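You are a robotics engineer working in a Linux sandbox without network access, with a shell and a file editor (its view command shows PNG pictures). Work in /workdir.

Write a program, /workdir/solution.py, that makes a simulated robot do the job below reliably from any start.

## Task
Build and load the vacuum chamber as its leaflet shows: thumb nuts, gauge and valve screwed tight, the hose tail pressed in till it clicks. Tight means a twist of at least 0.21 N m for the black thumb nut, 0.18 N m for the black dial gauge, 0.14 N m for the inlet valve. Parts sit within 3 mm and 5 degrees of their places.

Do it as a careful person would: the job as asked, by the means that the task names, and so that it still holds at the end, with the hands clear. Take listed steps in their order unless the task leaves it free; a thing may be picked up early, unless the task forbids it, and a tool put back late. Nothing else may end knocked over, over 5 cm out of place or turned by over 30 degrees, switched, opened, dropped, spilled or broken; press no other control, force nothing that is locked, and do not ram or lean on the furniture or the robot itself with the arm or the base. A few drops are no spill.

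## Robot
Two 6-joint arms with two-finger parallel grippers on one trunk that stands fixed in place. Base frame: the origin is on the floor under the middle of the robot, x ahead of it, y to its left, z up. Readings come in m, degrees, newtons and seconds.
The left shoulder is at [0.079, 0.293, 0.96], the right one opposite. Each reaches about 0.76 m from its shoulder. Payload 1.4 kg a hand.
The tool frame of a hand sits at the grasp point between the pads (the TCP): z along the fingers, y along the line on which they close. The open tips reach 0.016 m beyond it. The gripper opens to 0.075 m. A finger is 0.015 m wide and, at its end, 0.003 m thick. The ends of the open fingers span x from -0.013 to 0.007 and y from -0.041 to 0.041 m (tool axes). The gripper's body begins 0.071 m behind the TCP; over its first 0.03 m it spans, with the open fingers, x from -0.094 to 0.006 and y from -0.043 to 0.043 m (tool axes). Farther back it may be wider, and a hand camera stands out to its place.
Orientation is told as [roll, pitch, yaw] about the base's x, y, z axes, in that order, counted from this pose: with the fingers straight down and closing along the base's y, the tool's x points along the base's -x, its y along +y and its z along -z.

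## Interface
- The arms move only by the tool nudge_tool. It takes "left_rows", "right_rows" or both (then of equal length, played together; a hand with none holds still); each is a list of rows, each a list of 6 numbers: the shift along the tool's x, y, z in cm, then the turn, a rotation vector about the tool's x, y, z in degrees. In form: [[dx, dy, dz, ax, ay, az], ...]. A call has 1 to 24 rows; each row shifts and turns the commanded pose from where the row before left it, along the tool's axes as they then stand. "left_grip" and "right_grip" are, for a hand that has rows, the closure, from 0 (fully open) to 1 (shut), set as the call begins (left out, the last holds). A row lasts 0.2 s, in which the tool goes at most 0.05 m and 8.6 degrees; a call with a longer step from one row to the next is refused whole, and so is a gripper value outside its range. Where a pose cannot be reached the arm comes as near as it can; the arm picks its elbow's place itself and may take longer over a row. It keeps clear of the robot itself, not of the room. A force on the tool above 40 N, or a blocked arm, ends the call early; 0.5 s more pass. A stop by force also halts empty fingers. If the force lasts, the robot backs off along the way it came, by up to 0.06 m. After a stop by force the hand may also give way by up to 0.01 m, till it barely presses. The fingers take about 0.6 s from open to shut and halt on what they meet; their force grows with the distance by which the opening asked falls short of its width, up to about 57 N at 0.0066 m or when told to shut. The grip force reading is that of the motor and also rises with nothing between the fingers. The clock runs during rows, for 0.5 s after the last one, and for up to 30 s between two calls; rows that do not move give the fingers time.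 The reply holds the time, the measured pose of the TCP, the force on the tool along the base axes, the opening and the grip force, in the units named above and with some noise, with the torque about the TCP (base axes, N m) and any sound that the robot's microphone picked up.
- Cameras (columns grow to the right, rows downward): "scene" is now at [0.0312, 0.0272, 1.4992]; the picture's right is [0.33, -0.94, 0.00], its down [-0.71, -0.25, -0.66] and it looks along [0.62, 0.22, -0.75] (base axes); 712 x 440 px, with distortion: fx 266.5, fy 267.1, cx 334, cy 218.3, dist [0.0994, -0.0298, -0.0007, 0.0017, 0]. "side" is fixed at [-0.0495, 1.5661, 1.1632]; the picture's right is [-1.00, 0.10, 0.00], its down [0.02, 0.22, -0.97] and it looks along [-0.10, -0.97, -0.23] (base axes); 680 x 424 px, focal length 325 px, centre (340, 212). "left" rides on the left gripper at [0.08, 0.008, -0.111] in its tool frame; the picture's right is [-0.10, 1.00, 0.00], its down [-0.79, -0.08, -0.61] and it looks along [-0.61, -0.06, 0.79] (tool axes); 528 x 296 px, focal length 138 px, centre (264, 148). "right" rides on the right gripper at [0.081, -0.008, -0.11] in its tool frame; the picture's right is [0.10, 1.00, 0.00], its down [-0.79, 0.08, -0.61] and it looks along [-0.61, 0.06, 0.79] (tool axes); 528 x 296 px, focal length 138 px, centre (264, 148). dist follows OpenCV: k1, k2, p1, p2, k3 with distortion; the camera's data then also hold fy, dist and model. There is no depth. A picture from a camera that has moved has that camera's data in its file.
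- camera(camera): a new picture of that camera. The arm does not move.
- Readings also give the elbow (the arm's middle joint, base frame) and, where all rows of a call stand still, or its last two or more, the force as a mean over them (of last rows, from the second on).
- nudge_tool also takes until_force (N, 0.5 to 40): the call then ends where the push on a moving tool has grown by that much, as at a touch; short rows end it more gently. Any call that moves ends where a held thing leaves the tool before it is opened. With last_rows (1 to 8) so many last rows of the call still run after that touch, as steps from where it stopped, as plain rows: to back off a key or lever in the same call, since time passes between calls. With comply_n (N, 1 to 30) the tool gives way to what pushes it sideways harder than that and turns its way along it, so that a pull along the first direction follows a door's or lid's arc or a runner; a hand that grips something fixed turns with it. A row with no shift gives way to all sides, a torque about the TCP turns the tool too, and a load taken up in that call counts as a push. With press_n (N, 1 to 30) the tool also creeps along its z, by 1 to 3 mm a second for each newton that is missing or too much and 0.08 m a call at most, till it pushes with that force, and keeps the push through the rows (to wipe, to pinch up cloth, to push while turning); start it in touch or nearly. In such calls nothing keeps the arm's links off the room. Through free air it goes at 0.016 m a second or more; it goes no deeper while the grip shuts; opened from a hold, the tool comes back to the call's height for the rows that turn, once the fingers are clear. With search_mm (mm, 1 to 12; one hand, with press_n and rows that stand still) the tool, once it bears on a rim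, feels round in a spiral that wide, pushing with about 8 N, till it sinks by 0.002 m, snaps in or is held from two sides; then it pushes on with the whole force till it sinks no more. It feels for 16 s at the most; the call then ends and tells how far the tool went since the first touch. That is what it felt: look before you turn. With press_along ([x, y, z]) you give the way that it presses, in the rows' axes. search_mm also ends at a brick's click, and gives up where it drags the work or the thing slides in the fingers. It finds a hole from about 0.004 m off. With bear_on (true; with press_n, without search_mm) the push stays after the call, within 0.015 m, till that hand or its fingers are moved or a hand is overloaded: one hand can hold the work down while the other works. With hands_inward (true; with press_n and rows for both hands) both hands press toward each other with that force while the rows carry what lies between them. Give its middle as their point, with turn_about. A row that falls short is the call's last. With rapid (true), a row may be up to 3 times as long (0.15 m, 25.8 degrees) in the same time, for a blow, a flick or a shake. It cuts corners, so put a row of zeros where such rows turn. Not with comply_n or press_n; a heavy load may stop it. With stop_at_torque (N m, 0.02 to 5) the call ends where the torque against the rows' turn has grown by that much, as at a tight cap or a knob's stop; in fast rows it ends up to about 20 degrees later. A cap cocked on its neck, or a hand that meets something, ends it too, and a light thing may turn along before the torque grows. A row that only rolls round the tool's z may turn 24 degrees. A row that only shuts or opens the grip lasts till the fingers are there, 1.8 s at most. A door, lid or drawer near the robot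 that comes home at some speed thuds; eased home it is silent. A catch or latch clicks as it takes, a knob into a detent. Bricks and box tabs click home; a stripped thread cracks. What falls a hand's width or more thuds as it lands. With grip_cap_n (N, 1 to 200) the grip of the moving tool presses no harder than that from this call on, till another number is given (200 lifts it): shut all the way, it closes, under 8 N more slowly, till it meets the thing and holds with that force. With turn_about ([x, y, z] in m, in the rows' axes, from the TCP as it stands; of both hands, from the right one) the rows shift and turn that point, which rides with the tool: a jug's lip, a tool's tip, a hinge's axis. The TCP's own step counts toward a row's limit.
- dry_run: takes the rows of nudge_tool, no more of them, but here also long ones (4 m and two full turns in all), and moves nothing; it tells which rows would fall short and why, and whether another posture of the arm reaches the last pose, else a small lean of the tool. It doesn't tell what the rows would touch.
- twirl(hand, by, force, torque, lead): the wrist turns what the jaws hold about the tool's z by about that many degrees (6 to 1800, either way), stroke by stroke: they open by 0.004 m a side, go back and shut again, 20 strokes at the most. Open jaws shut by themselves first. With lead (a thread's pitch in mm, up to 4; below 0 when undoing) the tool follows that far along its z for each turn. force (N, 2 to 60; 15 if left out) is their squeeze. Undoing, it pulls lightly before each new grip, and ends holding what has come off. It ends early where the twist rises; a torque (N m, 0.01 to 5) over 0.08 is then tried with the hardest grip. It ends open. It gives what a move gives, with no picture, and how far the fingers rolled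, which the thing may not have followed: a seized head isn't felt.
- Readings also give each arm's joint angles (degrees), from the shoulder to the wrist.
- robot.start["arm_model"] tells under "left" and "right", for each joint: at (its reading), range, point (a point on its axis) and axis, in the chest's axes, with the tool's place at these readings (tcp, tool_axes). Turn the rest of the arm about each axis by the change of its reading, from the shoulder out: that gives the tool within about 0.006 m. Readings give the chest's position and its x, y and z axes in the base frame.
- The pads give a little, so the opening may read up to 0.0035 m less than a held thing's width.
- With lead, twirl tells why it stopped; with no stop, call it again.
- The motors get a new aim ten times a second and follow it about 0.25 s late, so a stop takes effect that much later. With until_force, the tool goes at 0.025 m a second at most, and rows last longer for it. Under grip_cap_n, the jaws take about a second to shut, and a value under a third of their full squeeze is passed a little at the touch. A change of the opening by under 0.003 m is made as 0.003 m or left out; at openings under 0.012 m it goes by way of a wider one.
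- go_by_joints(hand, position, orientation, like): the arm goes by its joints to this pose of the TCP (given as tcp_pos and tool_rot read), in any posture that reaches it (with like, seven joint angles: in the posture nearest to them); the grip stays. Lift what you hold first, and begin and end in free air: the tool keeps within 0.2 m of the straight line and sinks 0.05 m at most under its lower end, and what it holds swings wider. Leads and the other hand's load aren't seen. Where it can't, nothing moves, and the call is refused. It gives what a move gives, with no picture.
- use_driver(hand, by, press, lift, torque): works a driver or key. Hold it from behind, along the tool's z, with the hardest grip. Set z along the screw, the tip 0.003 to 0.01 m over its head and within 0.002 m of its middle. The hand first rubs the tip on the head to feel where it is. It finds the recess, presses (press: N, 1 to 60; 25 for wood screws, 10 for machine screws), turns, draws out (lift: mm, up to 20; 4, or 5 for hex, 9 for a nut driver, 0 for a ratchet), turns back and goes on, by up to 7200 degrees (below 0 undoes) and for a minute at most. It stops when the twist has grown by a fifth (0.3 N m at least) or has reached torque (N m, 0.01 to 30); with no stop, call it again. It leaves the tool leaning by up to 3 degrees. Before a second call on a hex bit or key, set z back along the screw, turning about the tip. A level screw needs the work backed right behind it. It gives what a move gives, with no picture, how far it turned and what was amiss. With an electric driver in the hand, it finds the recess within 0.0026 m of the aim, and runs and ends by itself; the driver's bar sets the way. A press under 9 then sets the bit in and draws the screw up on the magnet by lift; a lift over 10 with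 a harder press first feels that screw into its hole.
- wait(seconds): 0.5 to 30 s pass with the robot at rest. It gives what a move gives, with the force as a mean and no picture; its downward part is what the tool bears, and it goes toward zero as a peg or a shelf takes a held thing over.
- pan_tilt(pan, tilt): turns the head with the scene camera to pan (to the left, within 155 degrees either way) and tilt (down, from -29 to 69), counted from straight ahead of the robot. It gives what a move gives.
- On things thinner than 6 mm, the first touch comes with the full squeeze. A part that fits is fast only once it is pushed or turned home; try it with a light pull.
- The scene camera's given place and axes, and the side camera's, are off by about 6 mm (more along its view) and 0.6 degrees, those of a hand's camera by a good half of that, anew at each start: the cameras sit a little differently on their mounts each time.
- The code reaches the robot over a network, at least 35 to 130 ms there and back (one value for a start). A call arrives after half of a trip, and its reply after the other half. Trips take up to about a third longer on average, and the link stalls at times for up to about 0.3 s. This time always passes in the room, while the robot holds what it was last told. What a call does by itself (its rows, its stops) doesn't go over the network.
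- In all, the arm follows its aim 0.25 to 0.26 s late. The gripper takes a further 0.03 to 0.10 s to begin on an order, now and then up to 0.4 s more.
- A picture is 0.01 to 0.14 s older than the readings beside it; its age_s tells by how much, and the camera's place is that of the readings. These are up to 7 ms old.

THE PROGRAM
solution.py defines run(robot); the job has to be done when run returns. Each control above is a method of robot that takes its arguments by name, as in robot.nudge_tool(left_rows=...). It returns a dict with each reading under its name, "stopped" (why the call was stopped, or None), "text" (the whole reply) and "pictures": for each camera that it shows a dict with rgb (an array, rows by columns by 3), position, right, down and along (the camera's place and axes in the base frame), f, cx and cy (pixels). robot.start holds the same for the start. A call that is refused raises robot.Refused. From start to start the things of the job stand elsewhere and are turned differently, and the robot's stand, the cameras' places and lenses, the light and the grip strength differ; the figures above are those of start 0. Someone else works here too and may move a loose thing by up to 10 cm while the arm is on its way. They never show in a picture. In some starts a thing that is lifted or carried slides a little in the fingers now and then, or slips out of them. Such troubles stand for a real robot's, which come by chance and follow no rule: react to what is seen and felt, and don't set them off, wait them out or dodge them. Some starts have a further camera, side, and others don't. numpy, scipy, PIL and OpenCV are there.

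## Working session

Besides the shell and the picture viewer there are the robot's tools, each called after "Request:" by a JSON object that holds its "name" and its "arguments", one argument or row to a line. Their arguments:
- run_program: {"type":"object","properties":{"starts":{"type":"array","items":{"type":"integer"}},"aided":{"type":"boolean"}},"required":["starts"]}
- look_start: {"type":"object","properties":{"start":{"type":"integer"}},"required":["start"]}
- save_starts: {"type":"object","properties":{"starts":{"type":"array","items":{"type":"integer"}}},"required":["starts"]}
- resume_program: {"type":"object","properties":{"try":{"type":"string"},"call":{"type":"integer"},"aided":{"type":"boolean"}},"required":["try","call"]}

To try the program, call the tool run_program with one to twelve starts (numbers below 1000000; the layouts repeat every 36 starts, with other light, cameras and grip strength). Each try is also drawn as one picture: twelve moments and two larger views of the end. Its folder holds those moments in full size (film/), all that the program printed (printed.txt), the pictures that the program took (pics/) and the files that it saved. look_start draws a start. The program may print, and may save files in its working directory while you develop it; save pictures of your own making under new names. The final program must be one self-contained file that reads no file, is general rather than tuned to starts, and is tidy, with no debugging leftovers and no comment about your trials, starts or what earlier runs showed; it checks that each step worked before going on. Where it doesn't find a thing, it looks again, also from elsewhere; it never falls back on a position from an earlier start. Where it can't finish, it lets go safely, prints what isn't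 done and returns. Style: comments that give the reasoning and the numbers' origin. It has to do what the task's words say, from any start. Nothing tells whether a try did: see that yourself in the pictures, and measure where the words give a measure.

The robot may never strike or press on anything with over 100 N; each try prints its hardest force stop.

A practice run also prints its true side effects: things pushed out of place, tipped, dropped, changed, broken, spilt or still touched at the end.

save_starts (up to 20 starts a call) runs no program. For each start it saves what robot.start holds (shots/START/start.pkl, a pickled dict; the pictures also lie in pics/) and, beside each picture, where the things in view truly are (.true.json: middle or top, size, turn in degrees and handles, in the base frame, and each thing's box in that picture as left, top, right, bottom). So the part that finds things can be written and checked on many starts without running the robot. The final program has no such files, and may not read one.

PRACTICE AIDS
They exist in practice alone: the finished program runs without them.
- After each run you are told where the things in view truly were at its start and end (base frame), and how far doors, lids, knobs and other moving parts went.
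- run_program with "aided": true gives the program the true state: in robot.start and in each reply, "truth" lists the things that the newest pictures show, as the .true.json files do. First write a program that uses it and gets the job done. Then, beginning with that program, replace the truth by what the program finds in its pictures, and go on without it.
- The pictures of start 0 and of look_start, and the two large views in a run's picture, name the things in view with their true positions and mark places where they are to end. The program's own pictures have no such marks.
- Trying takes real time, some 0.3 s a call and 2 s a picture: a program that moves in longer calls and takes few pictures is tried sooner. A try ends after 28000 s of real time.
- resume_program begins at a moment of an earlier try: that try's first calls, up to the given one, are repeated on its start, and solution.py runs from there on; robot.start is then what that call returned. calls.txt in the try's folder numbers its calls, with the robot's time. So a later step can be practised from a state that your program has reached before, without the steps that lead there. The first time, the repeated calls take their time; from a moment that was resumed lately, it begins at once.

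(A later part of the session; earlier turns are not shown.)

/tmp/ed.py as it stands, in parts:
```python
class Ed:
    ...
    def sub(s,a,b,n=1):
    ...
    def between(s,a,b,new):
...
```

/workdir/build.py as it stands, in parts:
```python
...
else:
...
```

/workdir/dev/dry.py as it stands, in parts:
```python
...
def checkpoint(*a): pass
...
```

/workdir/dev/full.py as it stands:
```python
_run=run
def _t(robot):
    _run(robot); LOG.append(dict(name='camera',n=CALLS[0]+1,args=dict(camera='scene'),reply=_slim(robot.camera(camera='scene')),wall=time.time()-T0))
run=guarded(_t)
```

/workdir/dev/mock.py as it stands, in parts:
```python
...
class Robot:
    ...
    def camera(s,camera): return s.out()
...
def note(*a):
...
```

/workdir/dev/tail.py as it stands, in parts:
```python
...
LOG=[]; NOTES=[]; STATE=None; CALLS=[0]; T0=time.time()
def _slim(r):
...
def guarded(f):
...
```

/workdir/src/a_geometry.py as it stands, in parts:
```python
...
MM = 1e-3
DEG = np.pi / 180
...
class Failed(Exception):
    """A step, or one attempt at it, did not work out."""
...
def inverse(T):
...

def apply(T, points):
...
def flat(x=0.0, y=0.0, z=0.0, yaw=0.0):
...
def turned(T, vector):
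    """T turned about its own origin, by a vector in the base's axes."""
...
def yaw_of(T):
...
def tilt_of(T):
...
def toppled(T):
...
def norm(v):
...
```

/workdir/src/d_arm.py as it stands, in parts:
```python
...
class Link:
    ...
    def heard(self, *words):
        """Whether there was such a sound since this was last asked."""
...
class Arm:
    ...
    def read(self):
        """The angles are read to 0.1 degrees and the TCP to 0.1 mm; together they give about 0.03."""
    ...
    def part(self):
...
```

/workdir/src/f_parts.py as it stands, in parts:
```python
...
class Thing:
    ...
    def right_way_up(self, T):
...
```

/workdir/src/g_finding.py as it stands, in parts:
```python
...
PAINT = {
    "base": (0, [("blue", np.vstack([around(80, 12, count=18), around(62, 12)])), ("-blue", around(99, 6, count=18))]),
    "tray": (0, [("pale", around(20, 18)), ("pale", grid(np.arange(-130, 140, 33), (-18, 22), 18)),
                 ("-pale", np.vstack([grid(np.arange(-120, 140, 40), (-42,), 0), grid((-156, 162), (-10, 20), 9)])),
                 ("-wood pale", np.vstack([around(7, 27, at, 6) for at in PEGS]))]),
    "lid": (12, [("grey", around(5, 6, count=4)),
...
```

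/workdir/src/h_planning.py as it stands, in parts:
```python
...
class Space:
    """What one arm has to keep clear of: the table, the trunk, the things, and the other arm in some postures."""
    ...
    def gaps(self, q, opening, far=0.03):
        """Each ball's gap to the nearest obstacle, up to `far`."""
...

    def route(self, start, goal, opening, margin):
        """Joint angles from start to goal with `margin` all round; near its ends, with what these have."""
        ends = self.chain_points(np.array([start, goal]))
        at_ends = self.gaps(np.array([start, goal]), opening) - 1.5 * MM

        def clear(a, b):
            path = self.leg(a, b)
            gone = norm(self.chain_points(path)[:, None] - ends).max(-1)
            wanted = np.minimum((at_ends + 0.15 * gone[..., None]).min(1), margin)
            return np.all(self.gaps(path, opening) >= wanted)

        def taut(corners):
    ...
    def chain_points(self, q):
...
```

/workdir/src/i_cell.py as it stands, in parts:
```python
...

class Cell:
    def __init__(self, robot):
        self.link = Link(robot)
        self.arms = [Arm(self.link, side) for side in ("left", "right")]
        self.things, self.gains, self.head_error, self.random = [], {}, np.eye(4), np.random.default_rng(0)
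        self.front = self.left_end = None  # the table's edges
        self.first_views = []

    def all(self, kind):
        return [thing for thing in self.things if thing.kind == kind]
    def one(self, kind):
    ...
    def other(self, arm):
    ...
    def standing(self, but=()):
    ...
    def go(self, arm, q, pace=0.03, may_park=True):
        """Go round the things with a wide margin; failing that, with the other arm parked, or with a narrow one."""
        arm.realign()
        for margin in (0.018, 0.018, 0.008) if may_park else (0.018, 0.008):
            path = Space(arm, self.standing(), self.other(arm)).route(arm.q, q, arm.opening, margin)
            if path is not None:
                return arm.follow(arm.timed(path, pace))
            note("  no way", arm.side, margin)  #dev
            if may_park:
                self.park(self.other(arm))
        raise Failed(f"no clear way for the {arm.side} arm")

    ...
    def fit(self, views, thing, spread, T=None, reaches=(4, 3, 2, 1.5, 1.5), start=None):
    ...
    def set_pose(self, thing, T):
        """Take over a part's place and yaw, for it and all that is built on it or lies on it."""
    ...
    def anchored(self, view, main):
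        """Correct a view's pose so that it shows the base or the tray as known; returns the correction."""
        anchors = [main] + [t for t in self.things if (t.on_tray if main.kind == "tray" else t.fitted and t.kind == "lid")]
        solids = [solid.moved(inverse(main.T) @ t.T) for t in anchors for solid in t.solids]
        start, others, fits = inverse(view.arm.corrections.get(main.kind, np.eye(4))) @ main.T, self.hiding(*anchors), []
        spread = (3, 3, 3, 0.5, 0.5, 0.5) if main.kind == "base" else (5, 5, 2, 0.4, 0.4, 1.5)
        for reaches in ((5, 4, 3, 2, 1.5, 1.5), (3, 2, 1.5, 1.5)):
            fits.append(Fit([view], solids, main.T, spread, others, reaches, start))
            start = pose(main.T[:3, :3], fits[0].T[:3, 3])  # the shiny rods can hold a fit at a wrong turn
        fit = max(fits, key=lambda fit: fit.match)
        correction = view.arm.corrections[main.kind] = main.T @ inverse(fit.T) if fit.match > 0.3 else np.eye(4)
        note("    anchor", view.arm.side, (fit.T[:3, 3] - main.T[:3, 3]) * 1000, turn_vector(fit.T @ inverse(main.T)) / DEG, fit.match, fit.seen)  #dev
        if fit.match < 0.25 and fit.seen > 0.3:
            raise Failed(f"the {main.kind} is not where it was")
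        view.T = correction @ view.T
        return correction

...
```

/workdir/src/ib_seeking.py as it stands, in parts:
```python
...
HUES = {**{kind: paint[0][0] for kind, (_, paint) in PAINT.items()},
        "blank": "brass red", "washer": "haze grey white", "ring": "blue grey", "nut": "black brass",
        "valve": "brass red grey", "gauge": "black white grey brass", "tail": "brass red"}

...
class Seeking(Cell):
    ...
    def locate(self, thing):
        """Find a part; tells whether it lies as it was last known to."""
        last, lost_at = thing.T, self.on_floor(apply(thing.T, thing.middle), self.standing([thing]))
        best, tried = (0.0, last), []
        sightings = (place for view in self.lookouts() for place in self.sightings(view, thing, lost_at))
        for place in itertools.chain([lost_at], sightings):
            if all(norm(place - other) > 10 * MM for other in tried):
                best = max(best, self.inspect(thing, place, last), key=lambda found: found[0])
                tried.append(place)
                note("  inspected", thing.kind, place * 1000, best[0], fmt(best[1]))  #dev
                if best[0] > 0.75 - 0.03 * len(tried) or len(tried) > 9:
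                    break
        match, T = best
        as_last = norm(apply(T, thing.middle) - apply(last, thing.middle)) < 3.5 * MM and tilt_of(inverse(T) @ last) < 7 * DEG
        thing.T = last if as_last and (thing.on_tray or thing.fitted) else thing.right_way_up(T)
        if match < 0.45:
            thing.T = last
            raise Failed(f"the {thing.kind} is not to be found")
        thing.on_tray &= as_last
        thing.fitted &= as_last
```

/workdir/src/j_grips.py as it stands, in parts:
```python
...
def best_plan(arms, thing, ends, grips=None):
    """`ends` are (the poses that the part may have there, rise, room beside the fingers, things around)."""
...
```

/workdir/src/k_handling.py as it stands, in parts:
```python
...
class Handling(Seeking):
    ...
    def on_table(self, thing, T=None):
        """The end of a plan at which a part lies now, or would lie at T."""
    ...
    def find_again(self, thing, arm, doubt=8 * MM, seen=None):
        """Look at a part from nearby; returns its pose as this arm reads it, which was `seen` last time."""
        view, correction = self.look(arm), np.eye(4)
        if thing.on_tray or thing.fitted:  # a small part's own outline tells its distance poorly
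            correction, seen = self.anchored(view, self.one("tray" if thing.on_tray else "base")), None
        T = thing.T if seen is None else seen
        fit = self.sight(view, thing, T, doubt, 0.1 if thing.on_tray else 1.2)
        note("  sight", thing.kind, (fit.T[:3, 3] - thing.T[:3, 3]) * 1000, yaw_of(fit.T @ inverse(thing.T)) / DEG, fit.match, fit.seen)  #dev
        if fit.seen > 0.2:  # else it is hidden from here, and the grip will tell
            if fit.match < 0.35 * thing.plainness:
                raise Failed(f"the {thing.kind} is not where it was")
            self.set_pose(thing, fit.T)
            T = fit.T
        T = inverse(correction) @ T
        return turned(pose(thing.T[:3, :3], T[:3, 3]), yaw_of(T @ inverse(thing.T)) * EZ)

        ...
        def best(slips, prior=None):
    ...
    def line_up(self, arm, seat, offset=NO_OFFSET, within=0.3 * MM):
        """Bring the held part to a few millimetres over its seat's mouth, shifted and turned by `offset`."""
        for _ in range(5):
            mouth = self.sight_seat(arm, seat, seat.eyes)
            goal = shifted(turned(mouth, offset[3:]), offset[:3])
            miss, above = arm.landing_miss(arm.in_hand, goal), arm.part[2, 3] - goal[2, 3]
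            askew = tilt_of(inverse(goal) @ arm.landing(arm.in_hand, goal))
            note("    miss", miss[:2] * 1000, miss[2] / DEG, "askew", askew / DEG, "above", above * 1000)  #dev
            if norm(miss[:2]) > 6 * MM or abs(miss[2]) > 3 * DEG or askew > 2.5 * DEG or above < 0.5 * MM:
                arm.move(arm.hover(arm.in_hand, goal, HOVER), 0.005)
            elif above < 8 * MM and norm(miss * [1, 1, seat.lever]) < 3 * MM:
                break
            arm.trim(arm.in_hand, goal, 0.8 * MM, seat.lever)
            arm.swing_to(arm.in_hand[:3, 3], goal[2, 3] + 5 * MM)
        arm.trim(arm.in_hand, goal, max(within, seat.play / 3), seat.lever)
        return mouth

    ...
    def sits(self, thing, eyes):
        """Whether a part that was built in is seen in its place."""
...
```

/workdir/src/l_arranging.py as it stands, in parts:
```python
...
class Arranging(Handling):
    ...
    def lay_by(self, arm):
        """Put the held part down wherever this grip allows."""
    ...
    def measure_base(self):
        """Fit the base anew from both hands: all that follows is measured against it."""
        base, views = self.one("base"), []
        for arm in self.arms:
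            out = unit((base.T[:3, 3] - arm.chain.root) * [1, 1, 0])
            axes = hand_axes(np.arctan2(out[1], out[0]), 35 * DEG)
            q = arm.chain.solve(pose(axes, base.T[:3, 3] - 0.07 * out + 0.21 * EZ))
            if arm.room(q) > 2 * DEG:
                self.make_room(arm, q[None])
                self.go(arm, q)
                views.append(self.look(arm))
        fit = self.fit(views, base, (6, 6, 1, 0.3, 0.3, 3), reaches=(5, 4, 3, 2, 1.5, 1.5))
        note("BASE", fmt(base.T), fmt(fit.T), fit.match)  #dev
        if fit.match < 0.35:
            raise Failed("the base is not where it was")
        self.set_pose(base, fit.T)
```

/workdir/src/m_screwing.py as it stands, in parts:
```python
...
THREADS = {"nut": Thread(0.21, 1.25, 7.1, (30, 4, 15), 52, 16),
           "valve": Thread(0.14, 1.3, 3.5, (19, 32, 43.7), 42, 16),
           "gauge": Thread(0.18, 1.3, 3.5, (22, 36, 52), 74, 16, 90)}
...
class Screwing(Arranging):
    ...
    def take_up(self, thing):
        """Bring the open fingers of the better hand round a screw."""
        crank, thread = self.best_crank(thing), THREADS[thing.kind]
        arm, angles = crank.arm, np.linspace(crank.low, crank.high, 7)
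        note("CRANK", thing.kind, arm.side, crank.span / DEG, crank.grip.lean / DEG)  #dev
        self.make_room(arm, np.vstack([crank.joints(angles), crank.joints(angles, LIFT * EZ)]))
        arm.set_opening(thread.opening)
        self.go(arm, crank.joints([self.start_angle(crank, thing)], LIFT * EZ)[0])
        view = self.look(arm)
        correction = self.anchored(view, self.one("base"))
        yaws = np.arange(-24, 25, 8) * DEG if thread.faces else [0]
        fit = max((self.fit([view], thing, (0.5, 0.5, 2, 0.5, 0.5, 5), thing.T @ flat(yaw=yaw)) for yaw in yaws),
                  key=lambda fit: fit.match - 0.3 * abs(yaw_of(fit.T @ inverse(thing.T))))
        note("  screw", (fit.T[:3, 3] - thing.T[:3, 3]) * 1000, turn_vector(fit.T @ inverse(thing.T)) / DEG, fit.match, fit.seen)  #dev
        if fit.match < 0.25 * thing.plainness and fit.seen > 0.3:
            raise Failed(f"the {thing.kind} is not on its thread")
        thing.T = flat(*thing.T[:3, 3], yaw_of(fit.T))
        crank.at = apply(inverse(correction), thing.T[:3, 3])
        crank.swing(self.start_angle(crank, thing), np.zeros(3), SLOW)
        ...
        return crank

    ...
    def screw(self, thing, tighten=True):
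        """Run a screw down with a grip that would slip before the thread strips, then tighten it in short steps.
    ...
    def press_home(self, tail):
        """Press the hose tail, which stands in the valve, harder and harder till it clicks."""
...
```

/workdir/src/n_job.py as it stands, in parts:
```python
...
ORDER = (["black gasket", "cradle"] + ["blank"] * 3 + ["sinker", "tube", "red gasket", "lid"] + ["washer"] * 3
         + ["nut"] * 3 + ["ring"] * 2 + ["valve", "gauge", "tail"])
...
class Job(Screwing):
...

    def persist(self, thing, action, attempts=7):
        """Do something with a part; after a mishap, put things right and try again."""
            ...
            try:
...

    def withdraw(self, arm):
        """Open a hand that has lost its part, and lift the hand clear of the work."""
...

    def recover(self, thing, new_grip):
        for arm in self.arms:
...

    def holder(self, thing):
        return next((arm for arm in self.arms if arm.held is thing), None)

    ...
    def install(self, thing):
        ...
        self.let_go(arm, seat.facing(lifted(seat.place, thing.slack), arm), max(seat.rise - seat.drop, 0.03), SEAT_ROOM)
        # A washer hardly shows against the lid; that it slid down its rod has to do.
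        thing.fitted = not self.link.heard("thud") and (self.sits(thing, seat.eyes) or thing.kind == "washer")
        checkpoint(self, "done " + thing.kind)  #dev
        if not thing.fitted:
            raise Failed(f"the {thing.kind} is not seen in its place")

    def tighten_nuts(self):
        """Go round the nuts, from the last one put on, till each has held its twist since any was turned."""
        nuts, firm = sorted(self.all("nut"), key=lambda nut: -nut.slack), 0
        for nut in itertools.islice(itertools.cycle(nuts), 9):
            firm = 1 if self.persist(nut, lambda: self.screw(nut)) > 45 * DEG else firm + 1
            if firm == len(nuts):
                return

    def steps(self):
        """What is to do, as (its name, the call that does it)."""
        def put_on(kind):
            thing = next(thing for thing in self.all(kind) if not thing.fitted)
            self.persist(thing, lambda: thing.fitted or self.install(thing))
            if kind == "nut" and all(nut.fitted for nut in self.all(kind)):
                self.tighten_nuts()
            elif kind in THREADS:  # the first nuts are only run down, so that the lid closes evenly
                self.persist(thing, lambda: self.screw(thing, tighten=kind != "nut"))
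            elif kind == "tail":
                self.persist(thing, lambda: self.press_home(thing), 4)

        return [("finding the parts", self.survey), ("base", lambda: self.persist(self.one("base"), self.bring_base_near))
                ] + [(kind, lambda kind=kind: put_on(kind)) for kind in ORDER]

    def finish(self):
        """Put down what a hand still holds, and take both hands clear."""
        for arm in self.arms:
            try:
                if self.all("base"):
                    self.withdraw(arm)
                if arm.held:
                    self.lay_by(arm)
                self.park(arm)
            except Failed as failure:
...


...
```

```bash
cd /workdir && sed -n 95,367p src/d_arm.py
```

```text
        room = np.minimum(read - LOWEST, HIGHEST - read)
        room[..., 2] -= 20 * DEG  # the elbow is straight at 14 degrees, and of no use near there
        return np.nan_to_num(room.min(-1), nan=-1.0)

    def send(self, aims, **options):
        """Play joint aims as rows, split where a step is too long."""
        aims = np.clip(np.vstack([self.aim, aims]), LOWEST + 0.2 * DEG, HIGHEST - 0.2 * DEG)
        aims[0], aims[:, 2] = self.aim, np.maximum(aims[:, 2], 17 * DEG)
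        while True:
            poses = self.chain.tool(aims)
            steps = inverse(poses[:-1]) @ poses[1:]
            counts = np.maximum(norm(steps[:, :3, 3]) / ROW_SHIFT, norm(turn_vector(steps)) / ROW_TURN)
            counts = np.ceil(counts / (3 if options.get("rapid") else 1))
            if counts.max() <= 1:
                break
            aims = np.vstack([aims[0]] + [np.linspace(a, b, max(int(n), 1) + 1)[1:]
                                          for a, b, n in zip(aims, aims[1:], counts)])
        rows = np.column_stack([steps[:, :3, 3] * 100, turn_vector(steps) / DEG]).tolist()
        for first in range(0, len(rows), CALL_ROWS):
            reply = self.link.call("nudge_tool", **{f"{self.side}_rows": rows[first:first + CALL_ROWS],
                                                    f"{self.side}_grip": self.closure}, **options)
            if reply["stopped"] or "out of reach" in reply["text"]:
                self.aim, self.astray = self.read(), True
                raise Failed(f"the {self.side} arm was stopped: {reply['stopped'] or 'out of reach'}")
        self.aim = aims[-1]

    def realign(self):
        """After a stop the robot aims at where the arm then stood, which is not read. An absolute move sets it anew."""
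        if self.astray:
            self.aim, self.astray = self.read(), False
            self.link.call("go_by_joints", hand=self.side, position=self.reading("tcp_pos").tolist(),
                           orientation=self.reading("tool_rot").tolist(), like=self.reading("joint angles").tolist())

    def bearing(self, q):
        """How far the joints give under the weight of what the hand holds."""
        if not self.held:
            return np.zeros(6)
        middle = apply(self.in_hand, self.held.corners.mean(0))
        return self.chain.jacobian(q, middle)[2] * WEIGHTS.get(self.held.kind, 0) / STIFFNESS

    def neutral(self, read):
        """The aim that lies in the middle of the joints' bands at these readings."""
        return read + self.friction[:, 0] + self.bearing(read)

    def follow(self, path, push=None, at=(0, 0, 0), hold=2, wait=False, learn=True, **options):
        """Run along true joint angles, one a row.

        `push` is a wrench (tool on work, at a point of the tool) to build up on the way and keep,
        or several, spread evenly over the rows. With `wait`, the fingers get to their opening first.
        """
        start = self.read()
        path = np.vstack([start, path - self.error(np.asarray(path))])
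        still = np.abs(path - start).max(0) < 0.1 * DEG
        path[:, still] = start[still]
        steps = np.diff(path, axis=0)
        speed = np.vstack([0 * start, (steps[:-1] + steps[1:]) / 2, 0 * start])
        way = np.zeros_like(path)
        for k in range(len(steps)):
            moving = np.clip(steps[k] / (0.03 * DEG), -1, 1)
            way[k + 1] = np.where(np.abs(moving) < 1, np.clip(way[k] + moving, -1, 1), moving)
        way[0] = way[1]
        aims = np.array([self.neutral(q) for q in path]) + self.friction[:, 1] * way + DRAG * speed
        aims = np.vstack([aims] + [aims[-1]] * hold)
        if push is not None:
            knots = np.array(push if np.ndim(push) == 2 else (np.zeros(6), push))
            rows = np.linspace(0, len(knots) - 1, len(aims))
            wrenches = np.column_stack([np.interp(rows, range(len(knots)), part) for part in knots.T])
            reads = [*path, *[path[-1]] * hold]
            aims = aims + [w @ self.chain.jacobian(q, at) / STIFFNESS for q, w in zip(reads, wrenches)]
        else:
            aims = np.vstack([aims, self.neutral(path[-1])])
        if wait:  # a first row that stands still lasts that long; the robot takes it only from an arm at ease
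            aims = np.vstack([[self.aim] if self.at_ease else [self.neutral(start)] * 3, aims])
        self.send(aims, **options)
        if push is not None or self.astray or not learn:
            return
        end = self.read()
        slid = (np.sum(steps[-4:] * way[-1], 0) > 0.2 * DEG) & (np.abs(end - start) > 0.15 * DEG)
        self.learn(path[-1] - end, way[-1], slid & (np.abs(way[-1]) == 1))

    def learn(self, short, way, slid):
        """Kalman update of each joint's band from how far it fell short; the band drifts with posture."""
        self.doubt[:, 0, 0] += (0.1 * DEG) ** 2
        for j in np.flatnonzero(slid):
            h = np.array([1, way[j]])
            gain = self.doubt[j] @ h / (h @ self.doubt[j] @ h + (0.15 * DEG) ** 2)
            self.friction[j] += gain * np.clip(short[j], -DEG, DEG)
            self.doubt[j] -= np.outer(gain, h @ self.doubt[j])
        self.friction[:, 0] = np.clip(self.friction[:, 0], -DEG, DEG)  # more than that is a touch, not friction

    def timed(self, path, pace):
        """Rows along a joint path with a soft start and stop; `pace` is metres per row."""
        poses = self.chain.tool(path)
        steps = inverse(poses[:-1]) @ poses[1:]
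        length = np.r_[0, np.cumsum(np.maximum(norm(steps[:, :3, 3]), 0.3 * norm(turn_vector(steps))) + 1e-9)]
        count = int(length[-1] / pace) + 2
        speed = np.minimum(np.minimum(np.arange(count) + 1, count - np.arange(count)), 3.0)
        at = np.cumsum(speed) / speed.sum() * length[-1]
        return np.column_stack([np.interp(at, length, joint) for joint in path.T])

    def line(self, goal, start=None, count=12):
        """Joint angles along the straight way of the tool to a pose."""
        start = self.tool if start is None else start
        share = np.linspace(0, 1, count)[:, None]
        poses = np.tile(np.eye(4), (count, 1, 1))
        poses[:, :3, 3] = start[:3, 3] + share * (goal[:3, 3] - start[:3, 3])
        poses[:, :3, :3] = start[:3, :3] @ Rotation.from_rotvec(share * turn_vector(inverse(start) @ goal)).as_matrix()
        return self.chain.solve(poses)

    def move(self, goal, pace=0.008, **options):
        path = self.line(goal)
        if np.isnan(path).any() or self.room(path[-1]) < -0.5 * DEG:
            raise Failed(f"out of the {self.side} arm's reach")
        self.follow(self.timed(path, pace), **options)

    def rise(self, by):
        """Straight up, as far as the arm reaches. Far out the shoulder sticks hardest, so the height is checked."""
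        goal = shifted(self.tool, by * EZ)
        for extra in (0, 2 * MM, 6 * MM):
            path = self.line(shifted(goal, extra * EZ))
            path = path[np.cumprod(self.room(path) > min(0, self.room(path[0]) - DEG)) > 0]
            if len(path) > 1 and goal[2, 3] - self.tool[2, 3] > min(5 * MM, by / 3):
                self.follow(self.timed(path, max(0.008, by / 12)))

    def rest(self, rows=1):
        """Put the aim in the middle of the bands where the arm stands: it then presses on nothing."""
        self.send([self.neutral(self.read())] * rows)

    def bear(self, read, point, force):
        """Aim past the posture `read`, so that a point of the tool presses with this force."""
        aim = self.neutral(read) + force @ self.chain.jacobian(read, point)[:3] / STIFFNESS
        self.send(np.vstack([np.linspace(self.aim, aim, 5)[1:], aim, aim]))

    def set_opening(self, opening):
        """The fingers go there as the next move begins."""
        self.closure = float(np.clip(1 - opening / FULL_OPENING, 0, 1))

    def grip(self, opening, **options):
        self.set_opening(opening)
        self.send([self.aim] * 2, **options)

    def swung(self, q, point, height):
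        """Joint angles with a point of the tool brought to a height by the shoulder alone."""
        q = q.copy()
        for _ in range(3):
            q[1] += (height - apply(self.chain.tool(q), point)[2]) / self.chain.jacobian(q, point)[2, 1]
        return q

    def dip(self, point, height):
        """Send a point of the tool toward a height by the shoulder alone: the other joints stay stuck, so the way
        is known. It presses with about 0.4 N for each millimetre it is kept from. Returns the angle still missing."""
        start = self.q
        end = self.swung(start, point, height)
        self.follow(self.timed(np.linspace(start, end, 5), 0.005), learn=False)
        return end[1] - self.q[1]

    def swing_to(self, point, height):
        """The same through free air, till it is there. A short way takes a little more, to free the joint."""
        way = np.sign(height - apply(self.tool, point)[2])
        for extra in np.array([0, 0.7, 2, 4.5]) * MM:
            left = (height - apply(self.tool, point)[2]) * way
            if left < (1.1 if way < 0 else 2) * MM:
                return
            short = self.dip(point, height + way * extra)
            note("      sank", left * way * 1000, short / DEG, self.friction[1] / DEG)  #dev
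            if way < 0 and left > 4 * MM and not extra:  # this tells the shoulder's friction here and now
                self.friction[1, 0] = np.clip(self.friction[1, 0] + 0.8 * np.clip(short, -0.5 * DEG, 0.5 * DEG), -DEG, DEG)

    def landing(self, frame, goal):
        """Where a dip to the height of `goal` would bring a frame of the tool."""
        return self.chain.tool(self.swung(self.q, frame[:3, 3], goal[2, 3])) @ frame

    def landing_miss(self, frame, goal):
        """Shift (x, y) and yaw from there to the goal."""
        landed = self.landing(frame, goal)
        return np.r_[goal[:2, 3] - landed[:2, 3], turn_vector(goal @ inverse(landed))[2]]

    def jog(self, frame, miss, lever, least):
        """One small step of a frame of the tool by `miss`; yaw counts as much as it moves a point at `lever`.

        The big joints jump by millimetres when they break free. The wrist's joints, given
        one-row pulses, step by about 0.45 of what the pulse has over their breakaway.
        """
        before, size = self.read(), 3 if lever else 2
        J = self.chain.jacobian(self.q, frame[:3, 3])[[0, 1, 5]] * [[1], [1], [lever]]
        joints = max(([3, 4, 5][:size], [3, 0, 5][:size], [2, 4, 5][:size]),
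                     key=lambda some: abs(np.linalg.det(J[:size, some])) * (4 if some[:2] == [3, 4] else 1))
        want, pulse = np.zeros(6), np.zeros(6)
        want[joints] = np.linalg.solve(J[:size, joints], (miss * [1, 1, lever])[:size])
        joints = [j for j in joints if norm(J[:, j] * want[j]) > least]
        for j in joints:
            pulse[j] = np.sign(want[j]) * (self.kick[j, int(want[j] > 0)] + 2.0 * min(abs(want[j]), DEG))
        middle, after = self.neutral(before), np.clip(want, -0.5 * DEG, 0.5 * DEG)
        self.send([middle + pulse, middle + after])
        moved = self.read() - before
        for j in joints:
            short = min(abs(want[j]), DEG) - moved[j] * np.sign(want[j])
            stuck = abs(moved[j]) < 0.06 * DEG
            self.kick[j, int(want[j] > 0)] += np.clip(0.8 * short + 0.1 * DEG * stuck, -0.4 * DEG, 0.4 * DEG)
        self.kick = np.clip(self.kick, 0.3 * TRAIL[:, None], 2.5 * TRAIL[:, None])

    def trim(self, frame, goal, within, lever=0.0, tries=6):
        """Bring the landing miss under `within`."""
        for _ in range(tries):
            miss = self.landing_miss(frame, goal)
            if norm(miss * [1, 1, lever]) < within:
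                return
            self.jog(frame, miss, lever, within / 2)

    def hover(self, frame, goal, height, aside=1.0):
        """The tool's pose from which sinking by `height` brings a frame of the tool to `goal`.

        That way is slanted; it is cut short where it would begin more than `aside` off the upright.
        """
        q = self.chain.solve(goal @ inverse(frame))
        if self.room(q) < -0.5 * DEG:
            raise Failed(f"out of the {self.side} arm's reach")
        way = self.chain.jacobian(q, frame[:3, 3])[:3, 1]
        height = min(height, aside * abs(way[2]) / (norm(way[:2]) + 1e-6))
        return self.chain.tool(self.swung(q, frame[:3, 3], goal[2, 3] + height))

    def look(self):
        view = View(self.link.call("camera", camera=self.side)["pictures"][self.side])
        view.arm, view.read, view.opening = self, self.read(), self.opening
        self.locate(view)
        for hull in hand_hulls(view.opening):
            view.cover(apply(inverse(self.mount), hull))
        return view

    def locate(self, view):
        view.tool = self.chain.tool(view.read + self.error(view.read))
        view.T = view.tool @ self.mount


# The finger in the tool's axes (mm), measured with both hands' cameras: at each z the
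# x of its back edge and its thickness. Its front face is at x = 6, its pad is flat.
FINGER = np.array([(14.5, -9.8, 1.9), (8, -15.8, 3.1), (0, -21.6, 4.6), (-10, -28.1, 6.2),
                   (-25, -37.2, 12.4), (-45, -50.9, 20.8), (-71, -94, 24)])
FINGER_FRONT, FINGER_END = 6.0, 15.4
PAD_THICKNESS = 0.9  # the fingers look that much farther out than the opening reads
DARK = (-1, 0, 0)


def finger_outline(opening):
    wires, pad = [], opening / MM / 2 + PAD_THICKNESS
    for side in (1, -1):
        if pad > 10:
            wires.append(Wire([(x, side * pad, z) for z, x, _ in FINGER[:6]], (0, side, 0), DARK))
        wires.append(Wire([(FINGER_FRONT, side * (pad + t), z) for z, _, t in FINGER[:6]], (0, -side, 0), DARK))
        wires.append(Wire([(FINGER_FRONT, side * (pad + y), FINGER_END) for y in (0.3, 1.5)], -EZ, DARK))
    return wires


def hand_hulls(opening):
    """Convex pieces of the hand that stand in its own camera's picture."""
    pad = opening / MM / 2 + PAD_THICKNESS
    hulls = [list(itertools.product((-94, 8), (-46, 46), (-71, -100))),
             list(itertools.product((-80, 20), (-36, 36), (-85, -135)))]
    for side, first in itertools.product((1, -1), range(len(FINGER) - 1)):
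        hulls.append([(x, side * (pad + y), z + (z > 10)) for z, back, thick in FINGER[first:first + 2]
                      for x, y in ((back, 0), (FINGER_FRONT, 0), (FINGER_FRONT, thick))])
    return [np.array(hull, float) * MM for hull in hulls]


def hand_solids(opening, sign):
    """The hand as it hides things from other cameras, in the tool's axes."""
    sideways, pad = pose(turn(-90 * DEG * EX)), opening / MM / 2 + PAD_THICKNESS
    solids = [box((-95, 9), (-45, 45), (-100, -70)), Round(33, (-220, -100), at=(-44, 0)),
              box((68, 106), (8 * sign - 22, 8 * sign + 22), (-138, -100)), box((0, 70), (-10, 18), (-128, -112))]
    for (z0, back0, _), (z1, back1, thick) in ((FINGER[0], FINGER[3]), (FINGER[3], FINGER[5]), (FINGER[5], FINGER[6])):
        corners = [(back0 - 1, -z0 - 1.5), (FINGER_FRONT + 1, -z0 - 1.5), (FINGER_FRONT + 1, -z1), (back1 - 1, -z1)]
        solids += [Prism(corners, y, frame=sideways) for y in ((pad, pad + thick), (-pad - thick, -pad))]
    return solids
```

```bash
cd /workdir && sed -n 1,94p src/d_arm.py | grep -n -A12 "class Failed" ; cat > /tmp/e.py <<'EOF'
exec(open('dev/ed.py').read())
with Ed('src/ib_seeking.py') as e:
    e.sub('''        "blank": "brass red", "washer": "haze grey white", "ring": "blue grey", "nut": "black brass",
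''','''        **dict.fromkeys(("washer", "sinker", "lid"), "haze grey white"),
        "blank": "brass red", "ring": "blue grey", "nut": "black brass",
''')
    e.sub('''"""Find a part; tells whether it lies as it was last known to."""''','''"""Search for a part. One that was built in counts as there unless it is plainly seen elsewhere."""''')
    e.between('''        match, T = best
''',None,'''        match, T, thing.T = best[0], thing.right_way_up(best[1]), last
        shift = apply(T, thing.middle) - apply(last, thing.middle)
        as_before = abs(shift[2]) < 3.5 * MM and tilt_of(inverse(T) @ last) < 7 * DEG and not toppled(last)
        seated = thing.on_tray or thing.fitted
        if match < (0.6 if seated else 0.45) or (seated and as_before and norm(shift) < 3.5 * MM):
            return
        thing.on_tray = thing.fitted = False
        if as_before:
            self.set_pose(thing, T)
        else:
            thing.T = T
''')
with Ed('src/i_cell.py') as e:
    e.sub('''class Cell:
''','''class Missing(Failed):
    def __init__(self, thing):
        super().__init__(f"the {thing.kind} is not where it was")
        self.thing = thing


class Cell:
''')
    e.sub('''raise Failed(f"the {main.kind} is not where it was")''','raise Missing(main)')
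    e.sub('''        """Go round the things with a wide margin; failing that, with the other arm parked, or with a narrow one."""
''','''        """Go round the things with a wide margin; failing that, with the other arm parked, or with a narrow one.

        A load is kept well over the table, where it can be taken up again if it slips.
        """
''')
    e.sub('''            path = Space(arm, self.standing(), self.other(arm)).route(arm.q, q, arm.opening, margin)
''','''            least_x = self.front + 0.08 if arm.held and margin > 0.01 else -np.inf
            path = Space(arm, self.standing(), self.other(arm)).route(arm.q, q, arm.opening, margin, least_x)
''')
with Ed('src/h_planning.py') as e:
    e.sub('def route(self, start, goal, opening, margin):','def route(self, start, goal, opening, margin, least_x):')
    e.sub('''            gone = norm(self.chain_points(path)[:, None] - ends).max(-1)
''','''            points = self.chain_points(path)
            gone = norm(points[:, None] - ends).max(-1)
''')
    e.sub('''            return np.all(self.gaps(path, opening) >= wanted)
''','''            return points[:, 0, 0].min() > min(least_x, *ends[:, 0, 0]) - 0.02 and np.all(self.gaps(path, opening) >= wanted)
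''')
with Ed('src/k_handling.py') as e:
    e.sub('''raise Failed(f"the {thing.kind} is not where it was")''','raise Missing(thing)')
with Ed('src/l_arranging.py') as e:
    e.sub('''raise Failed("the base is not where it was")''','raise Missing(base)')
with Ed('src/m_screwing.py') as e:
    e.sub('''        if fit.match < 0.25 * thing.plainness and fit.seen > 0.3:
            raise Failed(f"the {thing.kind} is not on its thread")
        thing.T = flat(*thing.T[:3, 3], yaw_of(fit.T))
''','''        if fit.match > 0.25 * thing.plainness:  # else the grip will tell whether it is there
            thing.T = flat(*thing.T[:3, 3], yaw_of(fit.T))
''')
with Ed('src/n_job.py') as e:
    e.between('    def persist(','    def withdraw','''    def persist(self, thing, action, attempts=9):
        """Do something with a part; after a mishap, put things right and try again."""
        mishap = None
        for attempt in range(attempts):
            try:
                if mishap:
                    self.recover(thing, mishap, thorough=attempt % 2 == 0)
                return action()
            except Failed as failure:
                note("FAILED", failure)  #dev
                checkpoint(self, "failed " + thing.kind)  #dev
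                mishap = failure
        raise mishap

''')
    e.between('    def recover(','    def holder','''    def recover(self, thing, mishap, thorough):
        for arm in self.arms:
            self.withdraw(arm)
        arm = self.holder(thing)
        if isinstance(mishap, Missing):
            self.locate(mishap.thing)
        elif not arm and (thorough or not thing.fitted):
            self.locate(thing)
        elif arm and thorough and thing.kind in ("blank", *PAINT):  # for a new grip
            self.lay_by(arm)

''')
    e.sub('''        for _ in range(3):
            plan = best_plan(self.arms, thing, [self.on_table(thing), self.in_seat''','''        for _ in range(5):
            plan = best_plan(self.arms, thing, [self.on_table(thing), self.in_seat''')
    e.between('''        # A washer hardly shows''','    def finish','''        # A washer hardly shows against the lid; that it slid down its rod has to do.
        seen = thing.kind == "washer" or (not self.link.heard("thud") and self.sits(thing, seat.eyes))
        thing.fitted = True
        if not seen:
            self.locate(thing)
        checkpoint(self, "done " + thing.kind)  #dev
        if not thing.fitted:
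            raise Failed(f"the {thing.kind} has not stayed in its place")

    def build_in(self, thing, tighten=True):
        """Bring a part to its place unless it is there, and make it fast; returns how far a screw was turned."""
        if not thing.fitted:
            self.install(thing)
        if thing.kind == "tail":
            self.press_home(thing)
        return self.screw(thing, tighten) if thing.kind in THREADS else 0

    def tighten_nuts(self):
        """Put the last nut on and go round, till each has held its twist since any was turned."""
        nuts, firm = sorted(self.all("nut"), key=lambda nut: nut.fitted), 0
        for nut in itertools.islice(itertools.cycle(nuts), 9):
            firm = 1 if self.persist(nut, lambda: self.build_in(nut)) > 45 * DEG else firm + 1
            if firm == len(nuts):
                return

    def add(self, kind):
        thing, *more = [thing for thing in self.all(kind) if not thing.fitted]
        if kind == "nut" and not more:
            self.tighten_nuts()
        else:  # the first nuts are only run down, so that the lid closes evenly
            self.persist(thing, lambda: self.build_in(thing, tighten=kind != "nut"))

    def steps(self):
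        """What is to do, as (its name, the call that does it)."""
        return [("finding the parts", self.survey), ("base", lambda: self.persist(self.one("base"), self.bring_base_near))
                ] + [(kind, lambda kind=kind: self.add(kind)) for kind in ORDER]

''')
EOF
python /tmp/e.py && grep -n "\.route(" src/*.py dev/*.py; python build.py dev/full.py && (time python dev/mock.py 6 dev/full.py 2>&1 | tail -15)
```

```text
src/i_cell.py:59:            path = Space(arm, self.standing(), self.other(arm)).route(arm.q, q, arm.opening, margin, least_x)
dev/t2.py:7:        path=Space(a,[fence],o).route(a.q,q,.075); a.follow(a.timed(path,.035)); note(a.side,len(path),time.process_time()-t,(a.q-q)/DEG)
3013 lines
ob.py", line 79, in recover
    self.locate(thing)
    ~~~~~~~~~~~^^^^^^^
  File "/workdir/src/ib_seeking.py", line 132, in locate
    for place in itertools.chain([lost_at], sightings):
                 ~~~~~~~~~~~~~~~^^^^^^^^^^^^^^^^^^^^^^
  File "/workdir/src/ib_seeking.py", line 131, in <genexpr>
    sightings = (place for view in self.lookouts() for place in self.sightings(view, thing, lost_at))
                                                                ~~~~~~~~~~~~~~^^^^^^^^^^^^^^^^^^^^^^
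  File "/workdir/src/ib_seeking.py", line 74, in sightings
    before = min(self.first_views, key=lambda first: norm(first.T[:3, 3] - view.T[:3, 3]))
ValueError: min() iterable argument is empty

674 wall 84.63 cpu 93.25
calls 674 sim s 1326
real	1m25.348s
user	1m29.602s
sys	0m3.725s
```

```bash
cd /workdir && cat dev/mock.py; grep -n "class Failed" -A5 src/*.py
```

```text
"""kinematic smoke test: python dev/mock.py START [dev/tX.py]"""
exec(open('/workdir/dev/lib.py').read())
import time
S=int(sys.argv[1]); st=pickle.load(open(f'/workdir/shots/{S}/start.pkl','rb')); N=[0,0]
class Robot:
    class Refused(Exception): pass
    start=st
    def __init__(s):
        s.r=dict(st); s.q={h:np.array(st[h+'_joint angles'])[JOINTS]*DEG for h in('left','right')}; s.cmd={h:Chain(h).tool(s.q[h]) for h in s.q}; s.turns=0
    def out(s,**k): N[0]+=1; return {**s.r,'stopped':None,'text':'','pictures':st['pictures'],**k}
    def nudge_tool(s,**a):
        text=''
        for h in s.q:
            if h+'_rows' not in a: continue
            ch=Chain(h); assert 1<=len(a[h+'_rows'])<=24; N[1]+=len(a[h+'_rows'])*.2+.7
            for r in np.array(a[h+'_rows']):
                assert np.isfinite(r).all() and norm(r[:3])<=5*(3 if a.get('rapid') else 1) and norm(r[3:])<=8.6*(3 if a.get('rapid') else 1)
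                s.cmd[h]=s.cmd[h]@nudged(np.r_[r[:3]/100,r[3:]*DEG]); aim=ch.solve(s.cmd[h]); s.q[h]=np.clip(s.q[h],aim-TRAIL,aim+TRAIL)
            T=ch.tool(s.q[h]); j=np.zeros(7); j[JOINTS]=s.q[h]/DEG; g=a[h+'_grip']
            s.r.update({h+'_joint angles':list(j),h+'_tcp_pos':list(T[:3,3]),h+'_tool_rot':list(Rotation.from_matrix(T[:3,:3]@FINGERS_DOWN).as_euler('xyz',degrees=True)),h+'_opening':WIDTH[0] if g>.99 else (1-g)*.075})
            s.turns+=1; s.r[h+'_moment']=[0,0,.4 if s.turns%7>4 else .05]
        return s.out(heard='snap' if s.turns%9==0 else None)
    def camera(s,camera): return s.out()
    def pan_tilt(s,**k): return s.out()
    def wait(s,**k): return s.out()
    def go_by_joints(s,hand,**k): s.cmd[hand]=Chain(hand).tool(s.q[hand]); return s.out()
WIDTH=[0]
class Fit:
    def __init__(s,views,solids,T,*a,**k): s.T,s.match,s.seen=T,.9,.9
_co=Handling.close_on
def close_on(s,arm,t,g): WIDTH[0]=g.width; _co(s,arm,t,g)
Handling.close_on=close_on
_bc=Screwing.best_crank
def best_crank(s,t,*a): k=_bc(s,t,*a); WIDTH[0]=k.grip.width; return k
Screwing.best_crank=best_crank
_lo=Handling.lower
Handling.lower=lambda s,*a:(_lo(s,*a),True)[1]
Outline.best_slide=lambda s,T,r:(np.zeros(3),1)
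def survey(s):
    c=load_state('fake',S); s.things,s.front,s.left_end=c.things,c.front,c.left_end
    for a in s.arms: s.park(a)
Cell.survey=survey
def save_log(): pass
_note=note
def note(*a):
    if '-v' in sys.argv or (str(a[0])+' .').split()[0] in('GAVE','FAILED','Traceback','wall','DRAG','ASIDE','no'): _note(N[0],*a)
for a in sys.argv[2:]:
    if a.endswith('.py'): exec(open(a).read())
run(Robot()); print('calls',N[0],'sim s',round(N[1]))
src/a_geometry.py:17:class Failed(Exception):
src/a_geometry.py-18-    """A step, or one attempt at it, did not work out."""
src/a_geometry.py-19-
src/a_geometry.py-20-
src/a_geometry.py-21-# ---------------------------------------------------------------------------
src/a_geometry.py-22-# Poses: 4 x 4 matrices, in metres and radians; most helpers also take stacks.
```

```bash
cd /workdir && sed -i 's/^Cell.survey=survey$/Cell.survey=survey; Seeking.locate=lambda s,t: None/' dev/mock.py && rm -f notes.txt && (time python dev/mock.py 6 dev/full.py 2>&1 | tail -15)
```

```text
4 DRAG right 12.72 47.00 [-135.    3.    0.] [ 36.53 -27.16  29.8 ]
139   no way left 0.02
624 FAILED the fingers have slipped off the nut
662 FAILED the fingers have slipped off the nut
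838 FAILED the fingers have slipped off the valve
The chamber is built and loaded.
970 wall 91.79 cpu 100.95
calls 970 sim s 1922
real	1m32.608s
user	1m36.258s
sys	0m4.813s
```

```bash
cd /workdir && cat > dev/full.py <<'EOF'
_run=run; _recover=Job.recover; MISHAPS=[0]
def _rec(self,*a,**k):
    MISHAPS[0]+=1
    if MISHAPS[0]>12 or self.link.readings.get('clock',0)>3600: self.finish(); raise RuntimeError('dev limit')
    return _recover(self,*a,**k)
Job.recover=_rec
def _t(robot):
    _run(robot); LOG.append(dict(name='camera',n=CALLS[0]+1,args=dict(camera='scene'),reply=_slim(robot.camera(camera='scene')),wall=time.time()-T0))
run=guarded(_t)
EOF
python build.py dev/full.py && mkdir -p backups/036 && cp src/*.py backups/036/
```

```text
3018 lines
```

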